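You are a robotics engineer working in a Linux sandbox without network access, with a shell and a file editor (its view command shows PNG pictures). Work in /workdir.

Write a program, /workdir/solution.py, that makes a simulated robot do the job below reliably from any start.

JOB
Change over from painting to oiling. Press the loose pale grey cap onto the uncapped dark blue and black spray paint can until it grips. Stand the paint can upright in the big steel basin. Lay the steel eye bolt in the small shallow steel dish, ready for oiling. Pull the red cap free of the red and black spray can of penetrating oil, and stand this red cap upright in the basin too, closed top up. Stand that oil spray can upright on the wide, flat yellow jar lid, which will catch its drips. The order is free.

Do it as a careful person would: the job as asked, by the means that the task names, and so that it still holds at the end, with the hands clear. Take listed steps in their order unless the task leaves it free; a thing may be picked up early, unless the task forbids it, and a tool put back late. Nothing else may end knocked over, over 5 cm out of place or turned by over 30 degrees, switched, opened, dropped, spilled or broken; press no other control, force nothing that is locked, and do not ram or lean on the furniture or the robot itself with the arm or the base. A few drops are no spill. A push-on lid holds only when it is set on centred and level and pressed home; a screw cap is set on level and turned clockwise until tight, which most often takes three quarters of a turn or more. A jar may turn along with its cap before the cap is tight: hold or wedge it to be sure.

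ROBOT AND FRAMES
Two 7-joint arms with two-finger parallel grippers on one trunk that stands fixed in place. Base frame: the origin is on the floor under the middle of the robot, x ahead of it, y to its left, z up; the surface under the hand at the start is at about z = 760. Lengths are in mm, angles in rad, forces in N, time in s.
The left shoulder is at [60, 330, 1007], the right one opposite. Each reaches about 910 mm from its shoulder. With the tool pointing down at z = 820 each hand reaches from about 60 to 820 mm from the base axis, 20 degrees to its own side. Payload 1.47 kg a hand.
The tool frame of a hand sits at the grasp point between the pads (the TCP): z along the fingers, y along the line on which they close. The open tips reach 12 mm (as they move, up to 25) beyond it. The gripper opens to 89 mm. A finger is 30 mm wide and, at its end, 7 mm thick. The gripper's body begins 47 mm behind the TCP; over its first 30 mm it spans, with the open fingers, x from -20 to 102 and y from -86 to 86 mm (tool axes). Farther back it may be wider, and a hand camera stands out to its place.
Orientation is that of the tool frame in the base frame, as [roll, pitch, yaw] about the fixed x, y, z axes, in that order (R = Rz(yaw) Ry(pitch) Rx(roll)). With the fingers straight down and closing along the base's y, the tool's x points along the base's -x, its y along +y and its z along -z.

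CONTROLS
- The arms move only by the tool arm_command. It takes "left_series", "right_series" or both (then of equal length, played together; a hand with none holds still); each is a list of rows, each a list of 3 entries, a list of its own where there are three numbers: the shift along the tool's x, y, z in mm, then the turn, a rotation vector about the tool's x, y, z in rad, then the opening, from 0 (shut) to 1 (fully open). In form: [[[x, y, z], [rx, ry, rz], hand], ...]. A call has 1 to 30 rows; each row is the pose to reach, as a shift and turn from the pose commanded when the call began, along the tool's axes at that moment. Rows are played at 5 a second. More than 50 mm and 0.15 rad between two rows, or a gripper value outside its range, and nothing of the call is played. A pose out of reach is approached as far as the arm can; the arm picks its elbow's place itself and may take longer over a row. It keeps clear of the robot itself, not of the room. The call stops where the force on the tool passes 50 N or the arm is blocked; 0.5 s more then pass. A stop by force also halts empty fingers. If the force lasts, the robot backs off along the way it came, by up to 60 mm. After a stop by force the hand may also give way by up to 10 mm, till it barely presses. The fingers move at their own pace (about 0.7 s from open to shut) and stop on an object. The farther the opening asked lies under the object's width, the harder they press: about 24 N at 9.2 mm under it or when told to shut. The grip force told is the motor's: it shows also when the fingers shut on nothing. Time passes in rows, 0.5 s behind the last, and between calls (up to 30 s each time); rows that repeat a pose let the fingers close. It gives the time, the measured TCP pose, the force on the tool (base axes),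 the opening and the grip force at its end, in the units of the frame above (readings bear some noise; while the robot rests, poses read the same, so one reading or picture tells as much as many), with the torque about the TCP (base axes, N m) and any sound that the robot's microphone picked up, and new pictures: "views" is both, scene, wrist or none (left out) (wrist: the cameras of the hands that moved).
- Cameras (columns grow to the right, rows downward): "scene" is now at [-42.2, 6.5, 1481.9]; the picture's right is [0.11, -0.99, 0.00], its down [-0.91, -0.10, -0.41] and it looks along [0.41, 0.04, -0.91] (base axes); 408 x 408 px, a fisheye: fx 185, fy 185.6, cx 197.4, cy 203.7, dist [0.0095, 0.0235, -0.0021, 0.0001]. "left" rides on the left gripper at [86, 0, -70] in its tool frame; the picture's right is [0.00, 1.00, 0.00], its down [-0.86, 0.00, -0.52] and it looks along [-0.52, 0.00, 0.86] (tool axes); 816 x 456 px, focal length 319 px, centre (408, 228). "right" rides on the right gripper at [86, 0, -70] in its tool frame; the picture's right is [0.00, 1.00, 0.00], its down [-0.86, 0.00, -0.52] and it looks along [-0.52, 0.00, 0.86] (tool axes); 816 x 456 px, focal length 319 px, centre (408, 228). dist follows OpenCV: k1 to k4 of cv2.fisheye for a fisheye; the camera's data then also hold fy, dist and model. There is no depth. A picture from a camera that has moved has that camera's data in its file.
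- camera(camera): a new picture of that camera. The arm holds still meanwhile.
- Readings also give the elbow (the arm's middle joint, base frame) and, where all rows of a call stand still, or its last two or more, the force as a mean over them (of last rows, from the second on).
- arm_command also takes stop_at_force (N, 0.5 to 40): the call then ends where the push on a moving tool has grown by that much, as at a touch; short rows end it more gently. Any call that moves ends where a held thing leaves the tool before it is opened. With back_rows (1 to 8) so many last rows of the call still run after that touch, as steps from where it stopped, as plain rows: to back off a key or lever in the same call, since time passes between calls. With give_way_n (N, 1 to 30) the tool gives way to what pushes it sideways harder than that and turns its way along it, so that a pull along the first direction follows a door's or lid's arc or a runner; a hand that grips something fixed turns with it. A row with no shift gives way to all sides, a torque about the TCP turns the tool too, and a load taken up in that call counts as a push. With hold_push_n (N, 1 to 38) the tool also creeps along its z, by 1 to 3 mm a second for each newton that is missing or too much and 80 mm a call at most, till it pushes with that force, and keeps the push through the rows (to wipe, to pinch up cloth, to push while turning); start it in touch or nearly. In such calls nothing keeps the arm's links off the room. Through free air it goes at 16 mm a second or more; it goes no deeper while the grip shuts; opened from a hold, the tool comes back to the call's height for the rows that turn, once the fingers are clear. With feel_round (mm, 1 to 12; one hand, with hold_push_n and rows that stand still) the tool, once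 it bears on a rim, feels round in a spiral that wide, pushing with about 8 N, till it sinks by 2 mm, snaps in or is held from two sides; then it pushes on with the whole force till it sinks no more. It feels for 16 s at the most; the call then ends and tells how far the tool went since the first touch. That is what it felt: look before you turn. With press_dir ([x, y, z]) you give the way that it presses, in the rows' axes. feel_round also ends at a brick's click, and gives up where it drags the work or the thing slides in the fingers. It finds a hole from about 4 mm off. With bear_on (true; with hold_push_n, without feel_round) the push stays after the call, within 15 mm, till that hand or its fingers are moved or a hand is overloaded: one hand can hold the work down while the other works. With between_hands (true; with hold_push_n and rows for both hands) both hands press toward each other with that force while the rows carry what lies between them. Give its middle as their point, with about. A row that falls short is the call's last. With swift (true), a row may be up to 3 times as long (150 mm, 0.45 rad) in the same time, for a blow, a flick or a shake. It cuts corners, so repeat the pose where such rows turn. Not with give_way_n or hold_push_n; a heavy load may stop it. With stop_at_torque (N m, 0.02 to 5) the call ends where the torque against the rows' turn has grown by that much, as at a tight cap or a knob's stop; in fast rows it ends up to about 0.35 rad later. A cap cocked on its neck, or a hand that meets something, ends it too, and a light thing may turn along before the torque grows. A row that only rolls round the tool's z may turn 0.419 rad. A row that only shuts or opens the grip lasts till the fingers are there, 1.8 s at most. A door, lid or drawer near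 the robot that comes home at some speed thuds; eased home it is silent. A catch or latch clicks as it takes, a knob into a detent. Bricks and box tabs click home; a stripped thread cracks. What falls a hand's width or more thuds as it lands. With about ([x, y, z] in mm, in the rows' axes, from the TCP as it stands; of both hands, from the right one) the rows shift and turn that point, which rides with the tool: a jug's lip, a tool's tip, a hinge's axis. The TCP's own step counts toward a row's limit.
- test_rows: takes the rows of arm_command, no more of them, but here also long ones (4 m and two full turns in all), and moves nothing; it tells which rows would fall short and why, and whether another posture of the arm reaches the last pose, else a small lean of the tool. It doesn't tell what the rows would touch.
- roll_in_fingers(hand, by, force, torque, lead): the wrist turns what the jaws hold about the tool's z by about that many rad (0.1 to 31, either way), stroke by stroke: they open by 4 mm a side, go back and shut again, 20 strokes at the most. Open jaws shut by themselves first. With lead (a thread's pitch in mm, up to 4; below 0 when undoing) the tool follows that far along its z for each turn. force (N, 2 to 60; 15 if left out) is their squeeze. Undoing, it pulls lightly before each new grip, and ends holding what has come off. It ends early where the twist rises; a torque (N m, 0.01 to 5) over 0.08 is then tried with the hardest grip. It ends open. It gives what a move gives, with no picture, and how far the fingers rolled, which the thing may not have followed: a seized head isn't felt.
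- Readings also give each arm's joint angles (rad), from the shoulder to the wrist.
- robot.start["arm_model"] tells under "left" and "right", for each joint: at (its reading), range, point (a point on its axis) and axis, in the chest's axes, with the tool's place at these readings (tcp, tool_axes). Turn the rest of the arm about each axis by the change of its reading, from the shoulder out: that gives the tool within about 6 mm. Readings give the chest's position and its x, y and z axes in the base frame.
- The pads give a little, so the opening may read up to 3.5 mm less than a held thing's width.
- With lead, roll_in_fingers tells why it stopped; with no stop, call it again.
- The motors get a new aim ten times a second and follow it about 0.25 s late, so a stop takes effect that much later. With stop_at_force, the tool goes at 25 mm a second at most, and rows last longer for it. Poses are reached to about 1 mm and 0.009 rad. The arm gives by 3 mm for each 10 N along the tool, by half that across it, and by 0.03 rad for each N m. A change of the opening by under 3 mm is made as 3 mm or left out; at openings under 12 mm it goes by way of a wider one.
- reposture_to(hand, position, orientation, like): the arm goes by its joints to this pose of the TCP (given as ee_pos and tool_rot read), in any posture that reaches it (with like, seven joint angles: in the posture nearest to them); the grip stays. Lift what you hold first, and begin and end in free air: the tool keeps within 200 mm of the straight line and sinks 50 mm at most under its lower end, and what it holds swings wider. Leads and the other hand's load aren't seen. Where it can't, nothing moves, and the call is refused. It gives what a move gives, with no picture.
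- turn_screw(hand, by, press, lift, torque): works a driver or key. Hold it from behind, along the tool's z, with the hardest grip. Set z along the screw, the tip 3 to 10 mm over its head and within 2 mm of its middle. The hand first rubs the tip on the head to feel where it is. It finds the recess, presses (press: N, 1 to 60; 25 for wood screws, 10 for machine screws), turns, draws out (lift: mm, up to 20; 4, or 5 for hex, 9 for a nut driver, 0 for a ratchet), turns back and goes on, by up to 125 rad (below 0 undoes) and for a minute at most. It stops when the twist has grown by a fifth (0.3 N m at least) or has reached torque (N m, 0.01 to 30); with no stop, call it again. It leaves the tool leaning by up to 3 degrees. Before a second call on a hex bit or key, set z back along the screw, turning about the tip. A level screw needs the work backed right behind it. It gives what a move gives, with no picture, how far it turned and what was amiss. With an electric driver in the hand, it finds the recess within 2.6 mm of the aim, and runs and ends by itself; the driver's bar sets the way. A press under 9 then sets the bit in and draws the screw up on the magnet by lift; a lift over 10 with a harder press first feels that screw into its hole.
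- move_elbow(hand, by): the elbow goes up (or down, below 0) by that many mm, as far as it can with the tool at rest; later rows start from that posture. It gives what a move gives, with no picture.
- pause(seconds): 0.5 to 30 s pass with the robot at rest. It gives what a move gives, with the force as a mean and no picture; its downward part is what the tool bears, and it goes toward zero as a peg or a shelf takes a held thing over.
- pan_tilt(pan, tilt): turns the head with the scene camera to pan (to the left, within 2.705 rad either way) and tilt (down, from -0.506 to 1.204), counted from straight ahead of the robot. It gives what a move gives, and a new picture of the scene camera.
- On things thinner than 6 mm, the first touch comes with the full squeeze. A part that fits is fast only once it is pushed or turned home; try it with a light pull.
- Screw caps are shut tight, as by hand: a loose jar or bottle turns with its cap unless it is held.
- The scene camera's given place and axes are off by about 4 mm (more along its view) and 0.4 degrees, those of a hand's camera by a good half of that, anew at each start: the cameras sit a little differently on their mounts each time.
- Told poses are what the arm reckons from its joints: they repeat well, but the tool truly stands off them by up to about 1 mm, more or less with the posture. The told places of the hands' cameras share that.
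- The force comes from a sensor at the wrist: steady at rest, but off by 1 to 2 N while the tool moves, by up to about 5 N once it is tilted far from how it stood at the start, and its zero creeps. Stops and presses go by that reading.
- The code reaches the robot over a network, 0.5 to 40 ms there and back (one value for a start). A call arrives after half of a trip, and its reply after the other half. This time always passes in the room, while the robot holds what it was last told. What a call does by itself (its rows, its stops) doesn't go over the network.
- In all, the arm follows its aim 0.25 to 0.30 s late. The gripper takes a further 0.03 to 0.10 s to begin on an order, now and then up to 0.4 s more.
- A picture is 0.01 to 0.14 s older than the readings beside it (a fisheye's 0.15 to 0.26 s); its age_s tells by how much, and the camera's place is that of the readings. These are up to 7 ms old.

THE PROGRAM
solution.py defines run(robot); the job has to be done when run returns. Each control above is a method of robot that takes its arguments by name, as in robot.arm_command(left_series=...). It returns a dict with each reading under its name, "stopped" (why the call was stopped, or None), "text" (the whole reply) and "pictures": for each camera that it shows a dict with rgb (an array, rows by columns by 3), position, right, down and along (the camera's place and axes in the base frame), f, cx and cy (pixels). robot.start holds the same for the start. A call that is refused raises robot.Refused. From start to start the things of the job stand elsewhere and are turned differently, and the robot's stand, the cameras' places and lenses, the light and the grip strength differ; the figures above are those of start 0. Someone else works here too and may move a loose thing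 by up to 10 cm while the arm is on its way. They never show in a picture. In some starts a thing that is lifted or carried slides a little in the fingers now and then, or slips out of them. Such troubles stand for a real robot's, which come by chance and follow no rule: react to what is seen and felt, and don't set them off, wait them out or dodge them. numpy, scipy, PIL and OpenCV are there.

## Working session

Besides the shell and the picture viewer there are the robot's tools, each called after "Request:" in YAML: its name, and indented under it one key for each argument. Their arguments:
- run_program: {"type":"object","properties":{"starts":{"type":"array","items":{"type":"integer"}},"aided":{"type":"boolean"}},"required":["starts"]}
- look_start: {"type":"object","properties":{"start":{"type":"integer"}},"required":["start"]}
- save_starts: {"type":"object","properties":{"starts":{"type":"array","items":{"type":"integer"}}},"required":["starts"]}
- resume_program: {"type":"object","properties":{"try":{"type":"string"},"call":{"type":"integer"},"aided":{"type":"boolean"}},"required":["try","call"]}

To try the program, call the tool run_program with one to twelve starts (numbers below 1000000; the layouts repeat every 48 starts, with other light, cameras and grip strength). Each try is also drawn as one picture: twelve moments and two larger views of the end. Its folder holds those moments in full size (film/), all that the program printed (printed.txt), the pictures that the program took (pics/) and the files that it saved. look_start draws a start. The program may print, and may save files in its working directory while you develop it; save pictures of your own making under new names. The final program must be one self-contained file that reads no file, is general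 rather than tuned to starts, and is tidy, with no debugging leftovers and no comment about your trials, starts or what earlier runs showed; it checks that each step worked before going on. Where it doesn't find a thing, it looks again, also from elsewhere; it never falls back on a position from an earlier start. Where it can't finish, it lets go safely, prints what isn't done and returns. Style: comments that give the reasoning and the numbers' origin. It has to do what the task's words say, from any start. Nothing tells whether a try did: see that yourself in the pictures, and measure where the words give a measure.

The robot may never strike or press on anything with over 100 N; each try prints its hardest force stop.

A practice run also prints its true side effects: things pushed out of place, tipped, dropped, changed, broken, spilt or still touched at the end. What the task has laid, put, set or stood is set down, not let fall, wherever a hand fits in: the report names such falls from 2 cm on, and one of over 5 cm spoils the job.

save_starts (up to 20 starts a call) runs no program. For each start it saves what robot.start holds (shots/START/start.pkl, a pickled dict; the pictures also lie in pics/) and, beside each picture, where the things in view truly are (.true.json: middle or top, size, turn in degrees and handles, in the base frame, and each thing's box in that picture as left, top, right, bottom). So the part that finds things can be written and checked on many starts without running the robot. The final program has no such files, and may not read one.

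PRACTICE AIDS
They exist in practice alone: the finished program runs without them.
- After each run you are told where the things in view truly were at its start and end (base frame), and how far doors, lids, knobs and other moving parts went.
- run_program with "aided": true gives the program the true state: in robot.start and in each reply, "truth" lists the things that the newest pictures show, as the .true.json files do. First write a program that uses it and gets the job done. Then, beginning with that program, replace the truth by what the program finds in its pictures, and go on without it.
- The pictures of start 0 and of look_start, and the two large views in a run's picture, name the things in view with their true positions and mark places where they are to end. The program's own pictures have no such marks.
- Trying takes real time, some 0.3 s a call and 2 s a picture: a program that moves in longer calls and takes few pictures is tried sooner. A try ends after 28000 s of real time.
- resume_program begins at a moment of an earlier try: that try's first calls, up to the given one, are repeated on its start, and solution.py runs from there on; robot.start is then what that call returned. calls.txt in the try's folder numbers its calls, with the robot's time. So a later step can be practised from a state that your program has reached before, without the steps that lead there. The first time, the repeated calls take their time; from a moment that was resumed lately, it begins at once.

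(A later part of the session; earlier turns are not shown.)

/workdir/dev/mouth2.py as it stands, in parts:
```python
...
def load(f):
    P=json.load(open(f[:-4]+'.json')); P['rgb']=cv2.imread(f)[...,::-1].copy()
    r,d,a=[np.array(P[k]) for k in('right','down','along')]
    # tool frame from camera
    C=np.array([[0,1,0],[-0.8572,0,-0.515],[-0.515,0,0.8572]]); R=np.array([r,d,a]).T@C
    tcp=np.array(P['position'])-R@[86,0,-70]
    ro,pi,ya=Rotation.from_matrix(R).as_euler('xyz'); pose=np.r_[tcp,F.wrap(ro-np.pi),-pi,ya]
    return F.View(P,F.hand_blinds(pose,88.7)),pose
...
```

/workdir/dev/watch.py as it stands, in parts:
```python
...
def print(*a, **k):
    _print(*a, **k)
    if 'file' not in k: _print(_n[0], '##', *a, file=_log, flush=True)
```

Request:
run_program:
  starts: [1041,1042,1043,1044,1045,1046,1047,1048,1049,1050,1051,1052]
  aided: false

```text
start 1041: the program ran to its end; ended at 271 s after 183 calls; force stops 0; side effects: none; picture: runs/047_start1041/film.png
truly, at the start (base frame, mm): spray can middle [736.0, 19.0, 849.0], turned -7.0 degrees; steel basin middle [570.0, -230.0, 797.0], turned -90.0 degrees; eye bolt middle [482.0, 132.0, 764.0], turned -2.0 degrees; steel parts dish middle [465.0, 535.0, 781.0], turned -68.0 degrees; penetrating oil can middle [714.0, 132.0, 841.0], turned -121.0 degrees; lid middle [714.0, 132.0, 913.0], turned -121.0 degrees; yellow jar lid middle [680.0, 350.0, 768.0], turned -90.0 degrees; lid middle [500.0, 0.0, 786.0], turned -90.0 degrees
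truly, at the end (base frame, mm): spray can middle [606.0, -209.0, 853.0], turned -21.0 degrees; steel basin middle [570.0, -230.0, 797.0], turned -90.0 degrees; eye bolt middle [467.0, 535.0, 778.0], turned 15.0 degrees; steel parts dish middle [465.0, 535.0, 781.0], turned -68.0 degrees; penetrating oil can middle [681.0, 350.0, 857.0], turned -105.0 degrees; lid middle [535.0, -247.0, 787.0], turned 153.0 degrees; yellow jar lid middle [680.0, 350.0, 768.0], turned -90.0 degrees; lid middle [606.0, -209.0, 937.0], turned -104.0 degrees
truly, parts that move: top middle drawer unit drawer slides from 0 (shut) to 455 (open) mm: 0 at the start, 0 to 0 on the way, 0 at the end; blue pliers handle turns from 0 (shut) to 32 (open) degrees: 0 at the start, 0 to 0 on the way, 0 at the end; second middle drawer unit drawer slides from 0 (shut) to 455 (open) mm: 0 at the start, 0 to 0 on the way, 0 at the end; red pliers handle turns from 0 (shut) to 32 (open) degrees: -0 at the start, -0 to -0 on the way, -0 at the end; third middle drawer unit drawer slides from 0 (shut) to 455 (open) mm: 0 at the start, 0 to 0 on the way, 0 at the end; parts case latch turns from 0 (shut) to 90 (open) degrees: -0 at the start, -0 to -0 on the way, -0 at the end; top left drawer unit drawer slides from 0 (shut) to 455 (open) mm: 0 at the start, 0 to 0 on the way, 0 at the end; parts case lid turns from 0 (shut) to 115 (open) degrees: -0 at the start, -0 to -0 on the way, -0 at the end
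Next: pull the red cap off the oil can
Next: pull the red cap off the oil can
Next: stand the oil can on the yellow lid
Next: set the grey cap on the paint can
Next: stand the paint can in the basin
Next: lay the eye bolt in the dish
The job is done.

start 1042: the program ran to its end; ended at 301 s after 201 calls; force stops 0; side effects: none; picture: runs/047_start1042/film.png
truly, at the start (base frame, mm): spray can middle [677.0, -42.0, 849.0], turned 106.0 degrees; steel basin middle [620.0, -230.0, 797.0], turned -90.0 degrees; eye bolt middle [669.0, 107.0, 764.0], turned -21.0 degrees; steel parts dish middle [517.0, 431.0, 781.0], turned -36.0 degrees; penetrating oil can middle [785.0, 151.0, 841.0], turned 163.0 degrees; lid middle [785.0, 151.0, 913.0], turned 163.0 degrees; yellow jar lid middle [730.0, 350.0, 768.0], turned -90.0 degrees; lid middle [550.0, 0.0, 786.0], turned -90.0 degrees
truly, at the end (base frame, mm): spray can middle [653.0, -214.0, 853.0], turned 91.0 degrees; steel basin middle [620.0, -230.0, 797.0], turned -90.0 degrees; eye bolt middle [518.0, 431.0, 778.0], turned 0.0 degrees; steel parts dish middle [517.0, 431.0, 781.0], turned -36.0 degrees; penetrating oil can middle [732.0, 350.0, 857.0], turned -168.0 degrees; lid middle [583.0, -245.0, 787.0], turned 82.0 degrees; yellow jar lid middle [730.0, 350.0, 768.0], turned -90.0 degrees; lid middle [653.0, -214.0, 937.0], turned -105.0 degrees
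truly, parts that move: top middle drawer unit drawer slides from 0 (shut) to 455 (open) mm: 0 at the start, 0 to 0 on the way, 0 at the end; blue pliers handle turns from 0 (shut) to 32 (open) degrees: 0 at the start, 0 to 0 on the way, 0 at the end; second middle drawer unit drawer slides from 0 (shut) to 455 (open) mm: 0 at the start, 0 to 0 on the way, 0 at the end; red pliers handle turns from 0 (shut) to 32 (open) degrees: -0 at the start, -0 to -0 on the way, -0 at the end; third middle drawer unit drawer slides from 0 (shut) to 455 (open) mm: 0 at the start, 0 to 0 on the way, 0 at the end; top left drawer unit drawer slides from 0 (shut) to 455 (open) mm: 0 at the start, 0 to 0 on the way, 0 at the end
Next: pull the red cap off the oil can
Next: pull the red cap off the oil can
Next: stand the oil can on the yellow lid
Next: set the grey cap on the paint can
Next: stand the paint can in the basin
Next: lay the eye bolt in the dish
  the fingers missed the eye bolt
Next: lay the eye bolt in the dish
The job is done.

start 1043: the program ran to its end; ended at 242 s after 160 calls; force stops 0; side effects: none; picture: runs/047_start1043/film.png
truly, at the start (base frame, mm): spray can middle [624.0, 22.0, 849.0], turned 116.0 degrees; steel basin middle [520.0, -230.0, 797.0], turned -90.0 degrees; eye bolt middle [375.0, 182.0, 764.0], turned 40.0 degrees; steel parts dish middle [511.0, 540.0, 781.0], turned -64.0 degrees; penetrating oil can middle [616.0, 171.0, 841.0], turned -72.0 degrees; lid middle [616.0, 171.0, 913.0], turned -72.0 degrees; yellow jar lid middle [630.0, 350.0, 768.0], turned -90.0 degrees; lid middle [450.0, 0.0, 786.0], turned -90.0 degrees
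truly, at the end (base frame, mm): spray can middle [479.0, -229.0, 853.0], turned 103.0 degrees; steel basin middle [520.0, -230.0, 797.0], turned -90.0 degrees; eye bolt middle [513.0, 541.0, 778.0], turned 30.0 degrees; steel parts dish middle [511.0, 540.0, 781.0], turned -64.0 degrees; penetrating oil can middle [631.0, 351.0, 857.0], turned -56.0 degrees; lid middle [557.0, -229.0, 787.0], turned -156.0 degrees; yellow jar lid middle [630.0, 350.0, 768.0], turned -90.0 degrees; lid middle [479.0, -229.0, 937.0], turned -89.0 degrees
truly, parts that move: top middle drawer unit drawer slides from 0 (shut) to 455 (open) mm: 0 at the start, 0 to 0 on the way, 0 at the end; green motor shaft turns from 0 (shut) to 360 (open) degrees: -0 at the start, -0 to -0 on the way, -0 at the end; second middle drawer unit drawer slides from 0 (shut) to 455 (open) mm: 0 at the start, 0 to 0 on the way, 0 at the end; blue pliers handle turns from 0 (shut) to 32 (open) degrees: 0 at the start, 0 to 0 on the way, 0 at the end; red pliers handle turns from 0 (shut) to 32 (open) degrees: -0 at the start, -0 to -0 on the way, -0 at the end; parts case latch turns from 0 (shut) to 90 (open) degrees: -0 at the start, -0 to -0 on the way, -0 at the end; top left drawer unit drawer slides from 0 (shut) to 455 (open) mm: 0 at the start, 0 to 0 on the way, 0 at the end; parts case lid turns from 0 (shut) to 115 (open) degrees: -0 at the start, -0 to -0 on the way, -0 at the end
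Next: pull the red cap off the oil can
Next: stand the oil can on the yellow lid
Next: set the grey cap on the paint can
Next: stand the paint can in the basin
Next: lay the eye bolt in the dish
The job is done.

start 1044: the program ran to its end; ended at 266 s after 179 calls; force stops 0; side effects: none; picture: runs/047_start1044/film.png
truly, at the start (base frame, mm): spray can middle [676.0, 41.0, 849.0], turned 22.0 degrees; steel basin middle [570.0, -280.0, 797.0], turned -90.0 degrees; eye bolt middle [562.0, 73.0, 764.0], turned -43.0 degrees; steel parts dish middle [473.0, 409.0, 781.0], turned 111.0 degrees; penetrating oil can middle [778.0, 120.0, 841.0], turned 27.0 degrees; lid middle [778.0, 120.0, 913.0], turned 27.0 degrees; yellow jar lid middle [680.0, 300.0, 768.0], turned -90.0 degrees; lid middle [500.0, -50.0, 786.0], turned -90.0 degrees
truly, at the end (base frame, mm): spray can middle [531.0, -271.0, 853.0], turned 7.0 degrees; steel basin middle [570.0, -280.0, 797.0], turned -90.0 degrees; eye bolt middle [475.0, 410.0, 778.0], turned 0.0 degrees; steel parts dish middle [473.0, 409.0, 781.0], turned 111.0 degrees; penetrating oil can middle [682.0, 299.0, 857.0], turned 42.0 degrees; lid middle [607.0, -267.0, 787.0], turned -43.0 degrees; yellow jar lid middle [680.0, 300.0, 768.0], turned -90.0 degrees; lid middle [531.0, -271.0, 937.0], turned -109.0 degrees
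truly, parts that move: top middle drawer unit drawer slides from 0 (shut) to 455 (open) mm: 0 at the start, 0 to 0 on the way, 0 at the end; second middle drawer unit drawer slides from 0 (shut) to 455 (open) mm: 0 at the start, 0 to 0 on the way, 0 at the end; blue pliers handle turns from 0 (shut) to 32 (open) degrees: 0 at the start, 0 to 0 on the way, 0 at the end; red pliers handle turns from 0 (shut) to 32 (open) degrees: -0 at the start, -0 to -0 on the way, -0 at the end; third middle drawer unit drawer slides from 0 (shut) to 455 (open) mm: 0 at the start, 0 to 0 on the way, 0 at the end; top left drawer unit drawer slides from 0 (shut) to 455 (open) mm: 0 at the start, 0 to 0 on the way, 0 at the end
Next: pull the red cap off the oil can
Next: pull the red cap off the oil can
Next: stand the oil can on the yellow lid
Next: set the grey cap on the paint can
Next: stand the paint can in the basin
Next: lay the eye bolt in the dish
The job is done.

start 1045: the program ran to its end; ended at 265 s after 182 calls; force stops 0; side effects: none; picture: runs/047_start1045/film.png
truly, at the start (base frame, mm): spray can middle [684.0, 1.0, 849.0], turned -159.0 degrees; steel basin middle [570.0, -280.0, 797.0], turned -90.0 degrees; eye bolt middle [491.0, 315.0, 764.0], turned -116.0 degrees; steel parts dish middle [462.0, 473.0, 781.0], turned 8.0 degrees; penetrating oil can middle [727.0, 113.0, 841.0], turned -36.0 degrees; lid middle [727.0, 113.0, 913.0], turned -36.0 degrees; yellow jar lid middle [680.0, 300.0, 768.0], turned -90.0 degrees; lid middle [500.0, -50.0, 786.0], turned -90.0 degrees
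truly, at the end (base frame, mm): spray can middle [603.0, -261.0, 853.0], turned -176.0 degrees; steel basin middle [570.0, -280.0, 797.0], turned -90.0 degrees; eye bolt middle [464.0, 473.0, 778.0], turned -150.0 degrees; steel parts dish middle [462.0, 473.0, 781.0], turned 8.0 degrees; penetrating oil can middle [682.0, 298.0, 857.0], turned -26.0 degrees; lid middle [535.0, -295.0, 787.0], turned -92.0 degrees; yellow jar lid middle [680.0, 300.0, 768.0], turned -90.0 degrees; lid middle [603.0, -261.0, 937.0], turned -107.0 degrees
truly, parts that move: top middle drawer unit drawer slides from 0 (shut) to 455 (open) mm: 0 at the start, 0 to 0 on the way, 0 at the end; second middle drawer unit drawer slides from 0 (shut) to 455 (open) mm: 0 at the start, 0 to 0 on the way, 0 at the end; blue pliers handle turns from 0 (shut) to 32 (open) degrees: 0 at the start, 0 to 0 on the way, 0 at the end; red pliers handle turns from 0 (shut) to 32 (open) degrees: -0 at the start, -0 to -0 on the way, -0 at the end; third middle drawer unit drawer slides from 0 (shut) to 455 (open) mm: 0 at the start, 0 to 0 on the way, 0 at the end; top left drawer unit drawer slides from 0 (shut) to 455 (open) mm: 0 at the start, 0 to 0 on the way, 0 at the end; parts case lid turns from 0 (shut) to 115 (open) degrees: -0 at the start, -0 to -0 on the way, -0 at the end; second left drawer unit drawer slides from 0 (shut) to 455 (open) mm: 0 at the start, 0 to 0 on the way, 0 at the end
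Next: pull the red cap off the oil can
Next: pull the red cap off the oil can
Next: stand the oil can on the yellow lid
Next: set the grey cap on the paint can
Next: stand the paint can in the basin
Next: lay the eye bolt in the dish
The job is done.

start 1046: the program ran to its end; ended at 295 s after 189 calls; force stops 0; side effects: none; picture: runs/047_start1046/film.png
truly, at the start (base frame, mm): spray can middle [596.0, 133.0, 849.0], turned 21.0 degrees; steel basin middle [570.0, -280.0, 797.0], turned -90.0 degrees; eye bolt middle [728.0, 87.0, 764.0], turned 54.0 degrees; steel parts dish middle [578.0, 487.0, 781.0], turned -110.0 degrees; penetrating oil can middle [829.0, 124.0, 841.0], turned -16.0 degrees; lid middle [829.0, 124.0, 913.0], turned -16.0 degrees; yellow jar lid middle [680.0, 300.0, 768.0], turned -90.0 degrees; lid middle [500.0, -50.0, 786.0], turned -90.0 degrees
truly, at the end (base frame, mm): spray can middle [534.0, -270.0, 853.0], turned -9.0 degrees; steel basin middle [570.0, -280.0, 797.0], turned -90.0 degrees; eye bolt middle [580.0, 487.0, 778.0], turned 22.0 degrees; steel parts dish middle [578.0, 487.0, 781.0], turned -110.0 degrees; penetrating oil can middle [683.0, 301.0, 857.0], turned -5.0 degrees; lid middle [610.0, -273.0, 787.0], turned -124.0 degrees; yellow jar lid middle [680.0, 300.0, 768.0], turned -90.0 degrees; lid middle [534.0, -270.0, 937.0], turned -101.0 degrees
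truly, parts that move: green motor shaft turns from 0 (shut) to 360 (open) degrees: -0 at the start, -0 to -0 on the way, -0 at the end; top middle drawer unit drawer slides from 0 (shut) to 455 (open) mm: 0 at the start, 0 to 0 on the way, 0 at the end; blue pliers handle turns from 0 (shut) to 32 (open) degrees: 0 at the start, 0 to 0 on the way, 0 at the end; red pliers handle turns from 0 (shut) to 32 (open) degrees: -0 at the start, -0 to -0 on the way, -0 at the end; second middle drawer unit drawer slides from 0 (shut) to 455 (open) mm: 0 at the start, 0 to 0 on the way, 0 at the end; third middle drawer unit drawer slides from 0 (shut) to 455 (open) mm: 0 at the start, 0 to 0 on the way, 0 at the end; parts case latch turns from 0 (shut) to 90 (open) degrees: -0 at the start, -0 to -0 on the way, -0 at the end; top left drawer unit drawer slides from 0 (shut) to 455 (open) mm: 0 at the start, 0 to 0 on the way, 0 at the end
Next: pull the red cap off the oil can
Next: pull the red cap off the oil can
Next: stand the oil can on the yellow lid
Next: set the grey cap on the paint can
Next: stand the paint can in the basin
Next: lay the eye bolt in the dish
The job is done.

start 1047: the program ran to its end; ended at 234 s after 160 calls; force stops 0; side effects: none; picture: runs/047_start1047/film.png
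truly, at the start (base frame, mm): spray can middle [684.0, -57.0, 849.0], turned -120.0 degrees; steel basin middle [570.0, -280.0, 797.0], turned -90.0 degrees; eye bolt middle [576.0, 76.0, 764.0], turned -12.0 degrees; steel parts dish middle [482.0, 278.0, 781.0], turned -70.0 degrees; penetrating oil can middle [698.0, 49.0, 841.0], turned 113.0 degrees; lid middle [698.0, 49.0, 913.0], turned 113.0 degrees; yellow jar lid middle [680.0, 300.0, 768.0], turned -90.0 degrees; lid middle [500.0, -50.0, 786.0], turned -90.0 degrees
truly, at the end (base frame, mm): spray can middle [528.0, -284.0, 853.0], turned -136.0 degrees; steel basin middle [570.0, -280.0, 797.0], turned -90.0 degrees; eye bolt middle [486.0, 278.0, 778.0], turned -12.0 degrees; steel parts dish middle [482.0, 278.0, 781.0], turned -70.0 degrees; penetrating oil can middle [683.0, 302.0, 857.0], turned 159.0 degrees; lid middle [606.0, -281.0, 787.0], turned 29.0 degrees; yellow jar lid middle [680.0, 300.0, 768.0], turned -90.0 degrees; lid middle [528.0, -284.0, 937.0], turned -106.0 degrees
truly, parts that move: top middle drawer unit drawer slides from 0 (shut) to 455 (open) mm: 0 at the start, 0 to 0 on the way, 0 at the end; green motor shaft turns from 0 (shut) to 360 (open) degrees: -0 at the start, -0 to -0 on the way, -0 at the end; second middle drawer unit drawer slides from 0 (shut) to 455 (open) mm: 0 at the start, 0 to 0 on the way, 0 at the end; blue pliers handle turns from 0 (shut) to 32 (open) degrees: 0 at the start, 0 to 0 on the way, 0 at the end; red pliers handle turns from 0 (shut) to 32 (open) degrees: -0 at the start, -0 to -0 on the way, -0 at the end; third middle drawer unit drawer slides from 0 (shut) to 455 (open) mm: 0 at the start, 0 to 0 on the way, 0 at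 the end
Next: pull the red cap off the oil can
Next: stand the oil can on the yellow lid
Next: set the grey cap on the paint can
Next: stand the paint can in the basin
Next: lay the eye bolt in the dish
The job is done.

start 1048: the program ran to its end; ended at 346 s after 248 calls; force stops 0; side effects: none; picture: runs/047_start1048/film.png
truly, at the start (base frame, mm): spray can middle [479.0, -43.0, 849.0], turned -23.0 degrees; steel basin middle [370.0, -280.0, 797.0], turned -90.0 degrees; eye bolt middle [247.0, 153.0, 764.0], turned -153.0 degrees; steel parts dish middle [406.0, 140.0, 781.0], turned 96.0 degrees; penetrating oil can middle [644.0, 130.0, 841.0], turned 13.0 degrees; lid middle [644.0, 130.0, 913.0], turned 13.0 degrees; yellow jar lid middle [480.0, 300.0, 768.0], turned -90.0 degrees; lid middle [300.0, -50.0, 786.0], turned -90.0 degrees
truly, at the end (base frame, mm): spray can middle [350.0, -313.0, 853.0], turned -49.0 degrees; steel basin middle [370.0, -280.0, 797.0], turned -90.0 degrees; eye bolt middle [407.0, 140.0, 778.0], turned 150.0 degrees; steel parts dish middle [406.0, 140.0, 781.0], turned 96.0 degrees; penetrating oil can middle [481.0, 300.0, 857.0], turned 14.0 degrees; lid middle [389.0, -246.0, 787.0], turned -12.0 degrees; yellow jar lid middle [480.0, 300.0, 768.0], turned -90.0 degrees; lid middle [350.0, -313.0, 937.0], turned -99.0 degrees; pry bar middle [508.0, -388.0, 767.0], turned -162.0 degrees; parts case latch middle [407.0, 766.0, 810.0], turned to -0.0 degrees (shut 0.0, open 90.0); red pliers handle middle [618.0, -353.0, 773.0], turned to -0.0 degrees (shut 0.0, open 32.0)
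truly, parts that move: parts case latch turns from 0 (shut) to 90 (open) degrees: -0 at the start, -0 to -0 on the way, -0 at the end; red pliers handle turns from 0 (shut) to 32 (open) degrees: -0 at the start, -0 to -0 on the way, -0 at the end; blue pliers handle turns from 0 (shut) to 32 (open) degrees: 0 at the start, 0 to 0 on the way, 0 at the end; green motor shaft turns from 0 (shut) to 360 (open) degrees: -0 at the start, -0 to -0 on the way, -0 at the end; top middle drawer unit drawer slides from 0 (shut) to 455 (open) mm: 0 at the start, 0 to 0 on the way, 0 at the end; second middle drawer unit drawer slides from 0 (shut) to 455 (open) mm: 0 at the start, 0 to 0 on the way, 0 at the end
Next: pull the red cap off the oil can
Next: stand the oil can on the yellow lid
Next: set the grey cap on the paint can
Next: stand the paint can in the basin
  the grey cap came off by itself
  the grey cap did not come to rest as it should
Next: set the grey cap on the paint can
Next: stand the paint can in the basin
Next: lay the eye bolt in the dish
  the eye bolt slipped from the fingers
Next: lay the eye bolt in the dish
The job is done.

start 1049: the program ran to its end; ended at 293 s after 188 calls; force stops 0; side effects: none; picture: runs/047_start1049/film.png
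truly, at the start (base frame, mm): spray can middle [594.0, 92.0, 849.0], turned -10.0 degrees; steel basin middle [520.0, -330.0, 797.0], turned -90.0 degrees; eye bolt middle [485.0, -8.0, 764.0], turned -153.0 degrees; steel parts dish middle [505.0, 506.0, 781.0], turned 153.0 degrees; penetrating oil can middle [770.0, 57.0, 841.0], turned 62.0 degrees; lid middle [770.0, 57.0, 913.0], turned 62.0 degrees; yellow jar lid middle [630.0, 250.0, 768.0], turned -90.0 degrees; lid middle [450.0, -100.0, 786.0], turned -90.0 degrees
truly, at the end (base frame, mm): spray can middle [546.0, -305.0, 853.0], turned -42.0 degrees; steel basin middle [520.0, -330.0, 797.0], turned -90.0 degrees; eye bolt middle [505.0, 507.0, 778.0], turned -153.0 degrees; steel parts dish middle [505.0, 506.0, 781.0], turned 153.0 degrees; penetrating oil can middle [632.0, 250.0, 857.0], turned 78.0 degrees; lid middle [490.0, -355.0, 787.0], turned 23.0 degrees; yellow jar lid middle [630.0, 250.0, 768.0], turned -90.0 degrees; lid middle [546.0, -305.0, 937.0], turned -106.0 degrees; parts case latch middle [557.0, 716.0, 810.0], turned to -0.0 degrees (shut 0.0, open 90.0)
truly, parts that move: parts case latch turns from 0 (shut) to 90 (open) degrees: -0 at the start, -0 to -0 on the way, -0 at the end; top middle drawer unit drawer slides from 0 (shut) to 455 (open) mm: 0 at the start, 0 to 0 on the way, 0 at the end; second middle drawer unit drawer slides from 0 (shut) to 455 (open) mm: 0 at the start, 0 to 0 on the way, 0 at the end; blue pliers handle turns from 0 (shut) to 32 (open) degrees: 0 at the start, 0 to 0 on the way, 0 at the end; red pliers handle turns from 0 (shut) to 32 (open) degrees: -0 at the start, -0 to -0 on the way, -0 at the end; third middle drawer unit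 drawer slides from 0 (shut) to 455 (open) mm: 0 at the start, 0 to 0 on the way, 0 at the end; top left drawer unit drawer slides from 0 (shut) to 455 (open) mm: 0 at the start, 0 to 0 on the way, 0 at the end; parts case lid turns from 0 (shut) to 115 (open) degrees: -0 at the start, -0 to -0 on the way, -0 at the end
Next: pull the red cap off the oil can
Next: pull the red cap off the oil can
Next: stand the oil can on the yellow lid
Next: set the grey cap on the paint can
Next: stand the paint can in the basin
Next: lay the eye bolt in the dish
The job is done.

start 1050: the program ran to its end; ended at 334 s after 235 calls; force stops 0; side effects: none; picture: runs/047_start1050/film.png
truly, at the start (base frame, mm): spray can middle [674.0, 44.0, 849.0], turned 85.0 degrees; steel basin middle [620.0, -280.0, 797.0], turned -90.0 degrees; eye bolt middle [511.0, 48.0, 764.0], turned -10.0 degrees; steel parts dish middle [513.0, 312.0, 781.0], turned -120.0 degrees; penetrating oil can middle [785.0, 63.0, 841.0], turned 34.0 degrees; lid middle [785.0, 63.0, 913.0], turned 34.0 degrees; yellow jar lid middle [730.0, 300.0, 768.0], turned -90.0 degrees; lid middle [550.0, -50.0, 786.0], turned -90.0 degrees
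truly, at the end (base frame, mm): spray can middle [663.0, -271.0, 853.0], turned 68.0 degrees; steel basin middle [620.0, -280.0, 797.0], turned -90.0 degrees; eye bolt middle [515.0, 311.0, 778.0], turned -10.0 degrees; steel parts dish middle [513.0, 312.0, 781.0], turned -120.0 degrees; penetrating oil can middle [731.0, 301.0, 857.0], turned 55.0 degrees; lid middle [582.0, -290.0, 787.0], turned -19.0 degrees; yellow jar lid middle [730.0, 300.0, 768.0], turned -90.0 degrees; lid middle [663.0, -271.0, 937.0], turned -107.0 degrees
truly, parts that move: top middle drawer unit drawer slides from 0 (shut) to 455 (open) mm: 0 at the start, 0 to 0 on the way, 0 at the end; blue pliers handle turns from 0 (shut) to 32 (open) degrees: 0 at the start, 0 to 0 on the way, 0 at the end; second middle drawer unit drawer slides from 0 (shut) to 455 (open) mm: 0 at the start, 0 to 0 on the way, 0 at the end; red pliers handle turns from 0 (shut) to 32 (open) degrees: -0 at the start, -0 to -0 on the way, -0 at the end; third middle drawer unit drawer slides from 0 (shut) to 455 (open) mm: 0 at the start, 0 to 0 on the way, 0 at the end
Next: pull the red cap off the oil can
  the capped oil can slipped from the fingers
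Next: pull the red cap off the oil can
  the capped oil can slipped from the fingers
Next: pull the red cap off the oil can
Next: pull the red cap off the oil can
Next: stand the oil can on the yellow lid
Next: set the grey cap on the paint can
Next: stand the paint can in the basin
Next: stand the paint can in the basin
Next: lay the eye bolt in the dish
The job is done.

start 1051: the program ran to its end; ended at 230 s after 154 calls; force stops 0; side effects: none; picture: runs/047_start1051/film.png
truly, at the start (base frame, mm): spray can middle [673.0, 14.0, 849.0], turned 153.0 degrees; steel basin middle [570.0, -280.0, 797.0], turned -90.0 degrees; eye bolt middle [520.0, 91.0, 764.0], turned 42.0 degrees; steel parts dish middle [477.0, 394.0, 781.0], turned 120.0 degrees; penetrating oil can middle [670.0, 117.0, 841.0], turned 108.0 degrees; lid middle [670.0, 117.0, 913.0], turned 108.0 degrees; yellow jar lid middle [680.0, 300.0, 768.0], turned -90.0 degrees; lid middle [500.0, -50.0, 786.0], turned -90.0 degrees
truly, at the end (base frame, mm): spray can middle [532.0, -269.0, 853.0], turned 135.0 degrees; steel basin middle [570.0, -280.0, 797.0], turned -90.0 degrees; eye bolt middle [479.0, 394.0, 778.0], turned 15.0 degrees; steel parts dish middle [477.0, 394.0, 781.0], turned 120.0 degrees; penetrating oil can middle [681.0, 301.0, 857.0], turned 153.0 degrees; lid middle [608.0, -271.0, 787.0], turned 38.0 degrees; yellow jar lid middle [680.0, 300.0, 768.0], turned -90.0 degrees; lid middle [532.0, -269.0, 937.0], turned -108.0 degrees
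truly, parts that move: top middle drawer unit drawer slides from 0 (shut) to 455 (open) mm: 0 at the start, 0 to 0 on the way, 0 at the end; green motor shaft turns from 0 (shut) to 360 (open) degrees: -0 at the start, -0 to -0 on the way, -0 at the end; second middle drawer unit drawer slides from 0 (shut) to 455 (open) mm: 0 at the start, 0 to 0 on the way, 0 at the end; blue pliers handle turns from 0 (shut) to 32 (open) degrees: 0 at the start, 0 to 0 on the way, 0 at the end; red pliers handle turns from 0 (shut) to 32 (open) degrees: -0 at the start, -0 to -0 on the way, -0 at the end; third middle drawer unit drawer slides from 0 (shut) to 455 (open) mm: 0 at the start, 0 to 0 on the way, 0 at the end; parts case latch turns from 0 (shut) to 90 (open) degrees: -0 at the start, -0 to -0 on the way, -0 at the end; top left drawer unit drawer slides from 0 (shut) to 455 (open) mm: 0 at the start, 0 to 0 on the way, 0 at the end
Next: pull the red cap off the oil can
Next: stand the oil can on the yellow lid
Next: set the grey cap on the paint can
Next: stand the paint can in the basin
Next: lay the eye bolt in the dish
The job is done.

start 1052: the program ran to its end; ended at 267 s after 179 calls; force stops 0; side effects: none; picture: runs/047_start1052/film.png
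truly, at the start (base frame, mm): spray can middle [552.0, 151.0, 849.0], turned 45.0 degrees; steel basin middle [570.0, -230.0, 797.0], turned -90.0 degrees; eye bolt middle [438.0, 235.0, 764.0], turned 27.0 degrees; steel parts dish middle [560.0, 541.0, 781.0], turned -175.0 degrees; penetrating oil can middle [697.0, 140.0, 841.0], turned 166.0 degrees; lid middle [697.0, 140.0, 913.0], turned 166.0 degrees; yellow jar lid middle [680.0, 350.0, 768.0], turned -90.0 degrees; lid middle [500.0, 0.0, 786.0], turned -90.0 degrees
truly, at the end (base frame, mm): spray can middle [535.0, -208.0, 853.0], turned 15.0 degrees; steel basin middle [570.0, -230.0, 797.0], turned -90.0 degrees; eye bolt middle [564.0, 542.0, 778.0], turned 28.0 degrees; steel parts dish middle [560.0, 541.0, 781.0], turned -175.0 degrees; penetrating oil can middle [683.0, 352.0, 857.0], turned -178.0 degrees; lid middle [609.0, -229.0, 787.0], turned 111.0 degrees; yellow jar lid middle [680.0, 350.0, 768.0], turned -90.0 degrees; lid middle [535.0, -208.0, 937.0], turned -119.0 degrees
truly, parts that move: top middle drawer unit drawer slides from 0 (shut) to 455 (open) mm: 0 at the start, 0 to 0 on the way, 0 at the end; green motor shaft turns from 0 (shut) to 360 (open) degrees: -0 at the start, -0 to -0 on the way, -0 at the end; second middle drawer unit drawer slides from 0 (shut) to 455 (open) mm: 0 at the start, 0 to 0 on the way, 0 at the end; blue pliers handle turns from 0 (shut) to 32 (open) degrees: 0 at the start, 0 to 0 on the way, 0 at the end; red pliers handle turns from 0 (shut) to 32 (open) degrees: -0 at the start, -0 to -0 on the way, -0 at the end; third middle drawer unit drawer slides from 0 (shut) to 455 (open) mm: 0 at the start, 0 to 0 on the way, 0 at the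 end; parts case latch turns from 0 (shut) to 90 (open) degrees: -0 at the start, -0 to -0 on the way, -0 at the end; top left drawer unit drawer slides from 0 (shut) to 455 (open) mm: 0 at the start, 0 to 0 on the way, 0 at the end
Next: pull the red cap off the oil can
Next: stand the oil can on the yellow lid
Next: set the grey cap on the paint can
Next: stand the paint can in the basin
Next: lay the eye bolt in the dish
  the eye bolt slipped from the fingers
Next: lay the eye bolt in the dish
The job is done.
```

```bash
cd /workdir/runs/047_start1048; awk '$1>=98 && $1<=168{printf "%s:%s:%s ",$1,$2,substr($4,1,3)}' calls.txt; echo; python - <<'E'
import cv2,glob,json,numpy as np,re
fs=sorted(glob.glob('pics/*.png'))
cams=[int(l.split()[0]) for l in open('calls.txt') if l.split()[3]=='camera']
print(len(fs),len(cams))
fs=fs[-len(cams):]
sel=[(c,f) for c,f in zip(cams,fs) if 98<=c<=172]
ims=[]
for c,f in sel[:24]:
    P=json.load(open(f[:-4]+'.json'))
    im=cv2.resize(cv2.imread(f),(380,212),interpolation=cv2.INTER_AREA); cv2.putText(im,f'{c} {f[9:-4]} {np.round(P["position"]).astype(int)}',(3,15),0,0.5,(0,255,255),1); ims.append(im)
while len(ims)%4: ims.append(0*ims[0])
cv2.imwrite('/workdir/dev/m1034.png',np.vstack([np.hstack(ims[i:i+4]) for i in range(0,len(ims),4)]))
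E
```

```text
98:150.3:arm 99:151.3:arm 100:152.4:arm 101:152.4:cam 102:156.0:arm 103:156.7:arm 104:156.7:cam 105:157.6:arm 106:157.6:cam 107:158.5:arm 108:159.2:arm 109:162.0:arm 110:162.0:cam 111:163.0:arm 112:164.0:arm 113:165.7:arm 114:166.4:arm 115:171.5:arm 116:172.5:arm 117:172.5:cam 118:173.4:arm 119:175.7:arm 120:176.7:arm 121:176.8:cam 122:177.8:arm 123:178.6:arm 124:181.0:arm 125:181.9:arm 126:181.9:cam 127:182.9:arm 128:183.8:arm 129:186.2:arm 130:187.3:arm 131:187.3:cam 132:188.4:arm 133:193.0:arm 134:193.9:arm 135:195.1:arm 136:197.0:arm 137:199.8:rep 138:202.7:arm 139:202.7:cam 140:204.5:arm 141:206.1:rep 142:208.3:arm 143:208.3:cam 144:210.1:arm 145:211.7:rep 146:215.4:arm 147:215.4:cam 148:216.9:arm 149:216.9:cam 150:218.6:arm 151:218.6:cam 152:219.4:arm 153:222.2:arm 154:222.2:cam 155:223.4:arm 156:224.3:arm 157:229.3:arm 158:230.4:arm 159:230.4:cam 160:232.3:arm 161:232.3:cam 162:233.9:arm 163:233.9:cam 164:234.7:arm 165:237.3:arm 166:239.1:arm 167:241.5:arm 168:242.4:arm 
70 67
```

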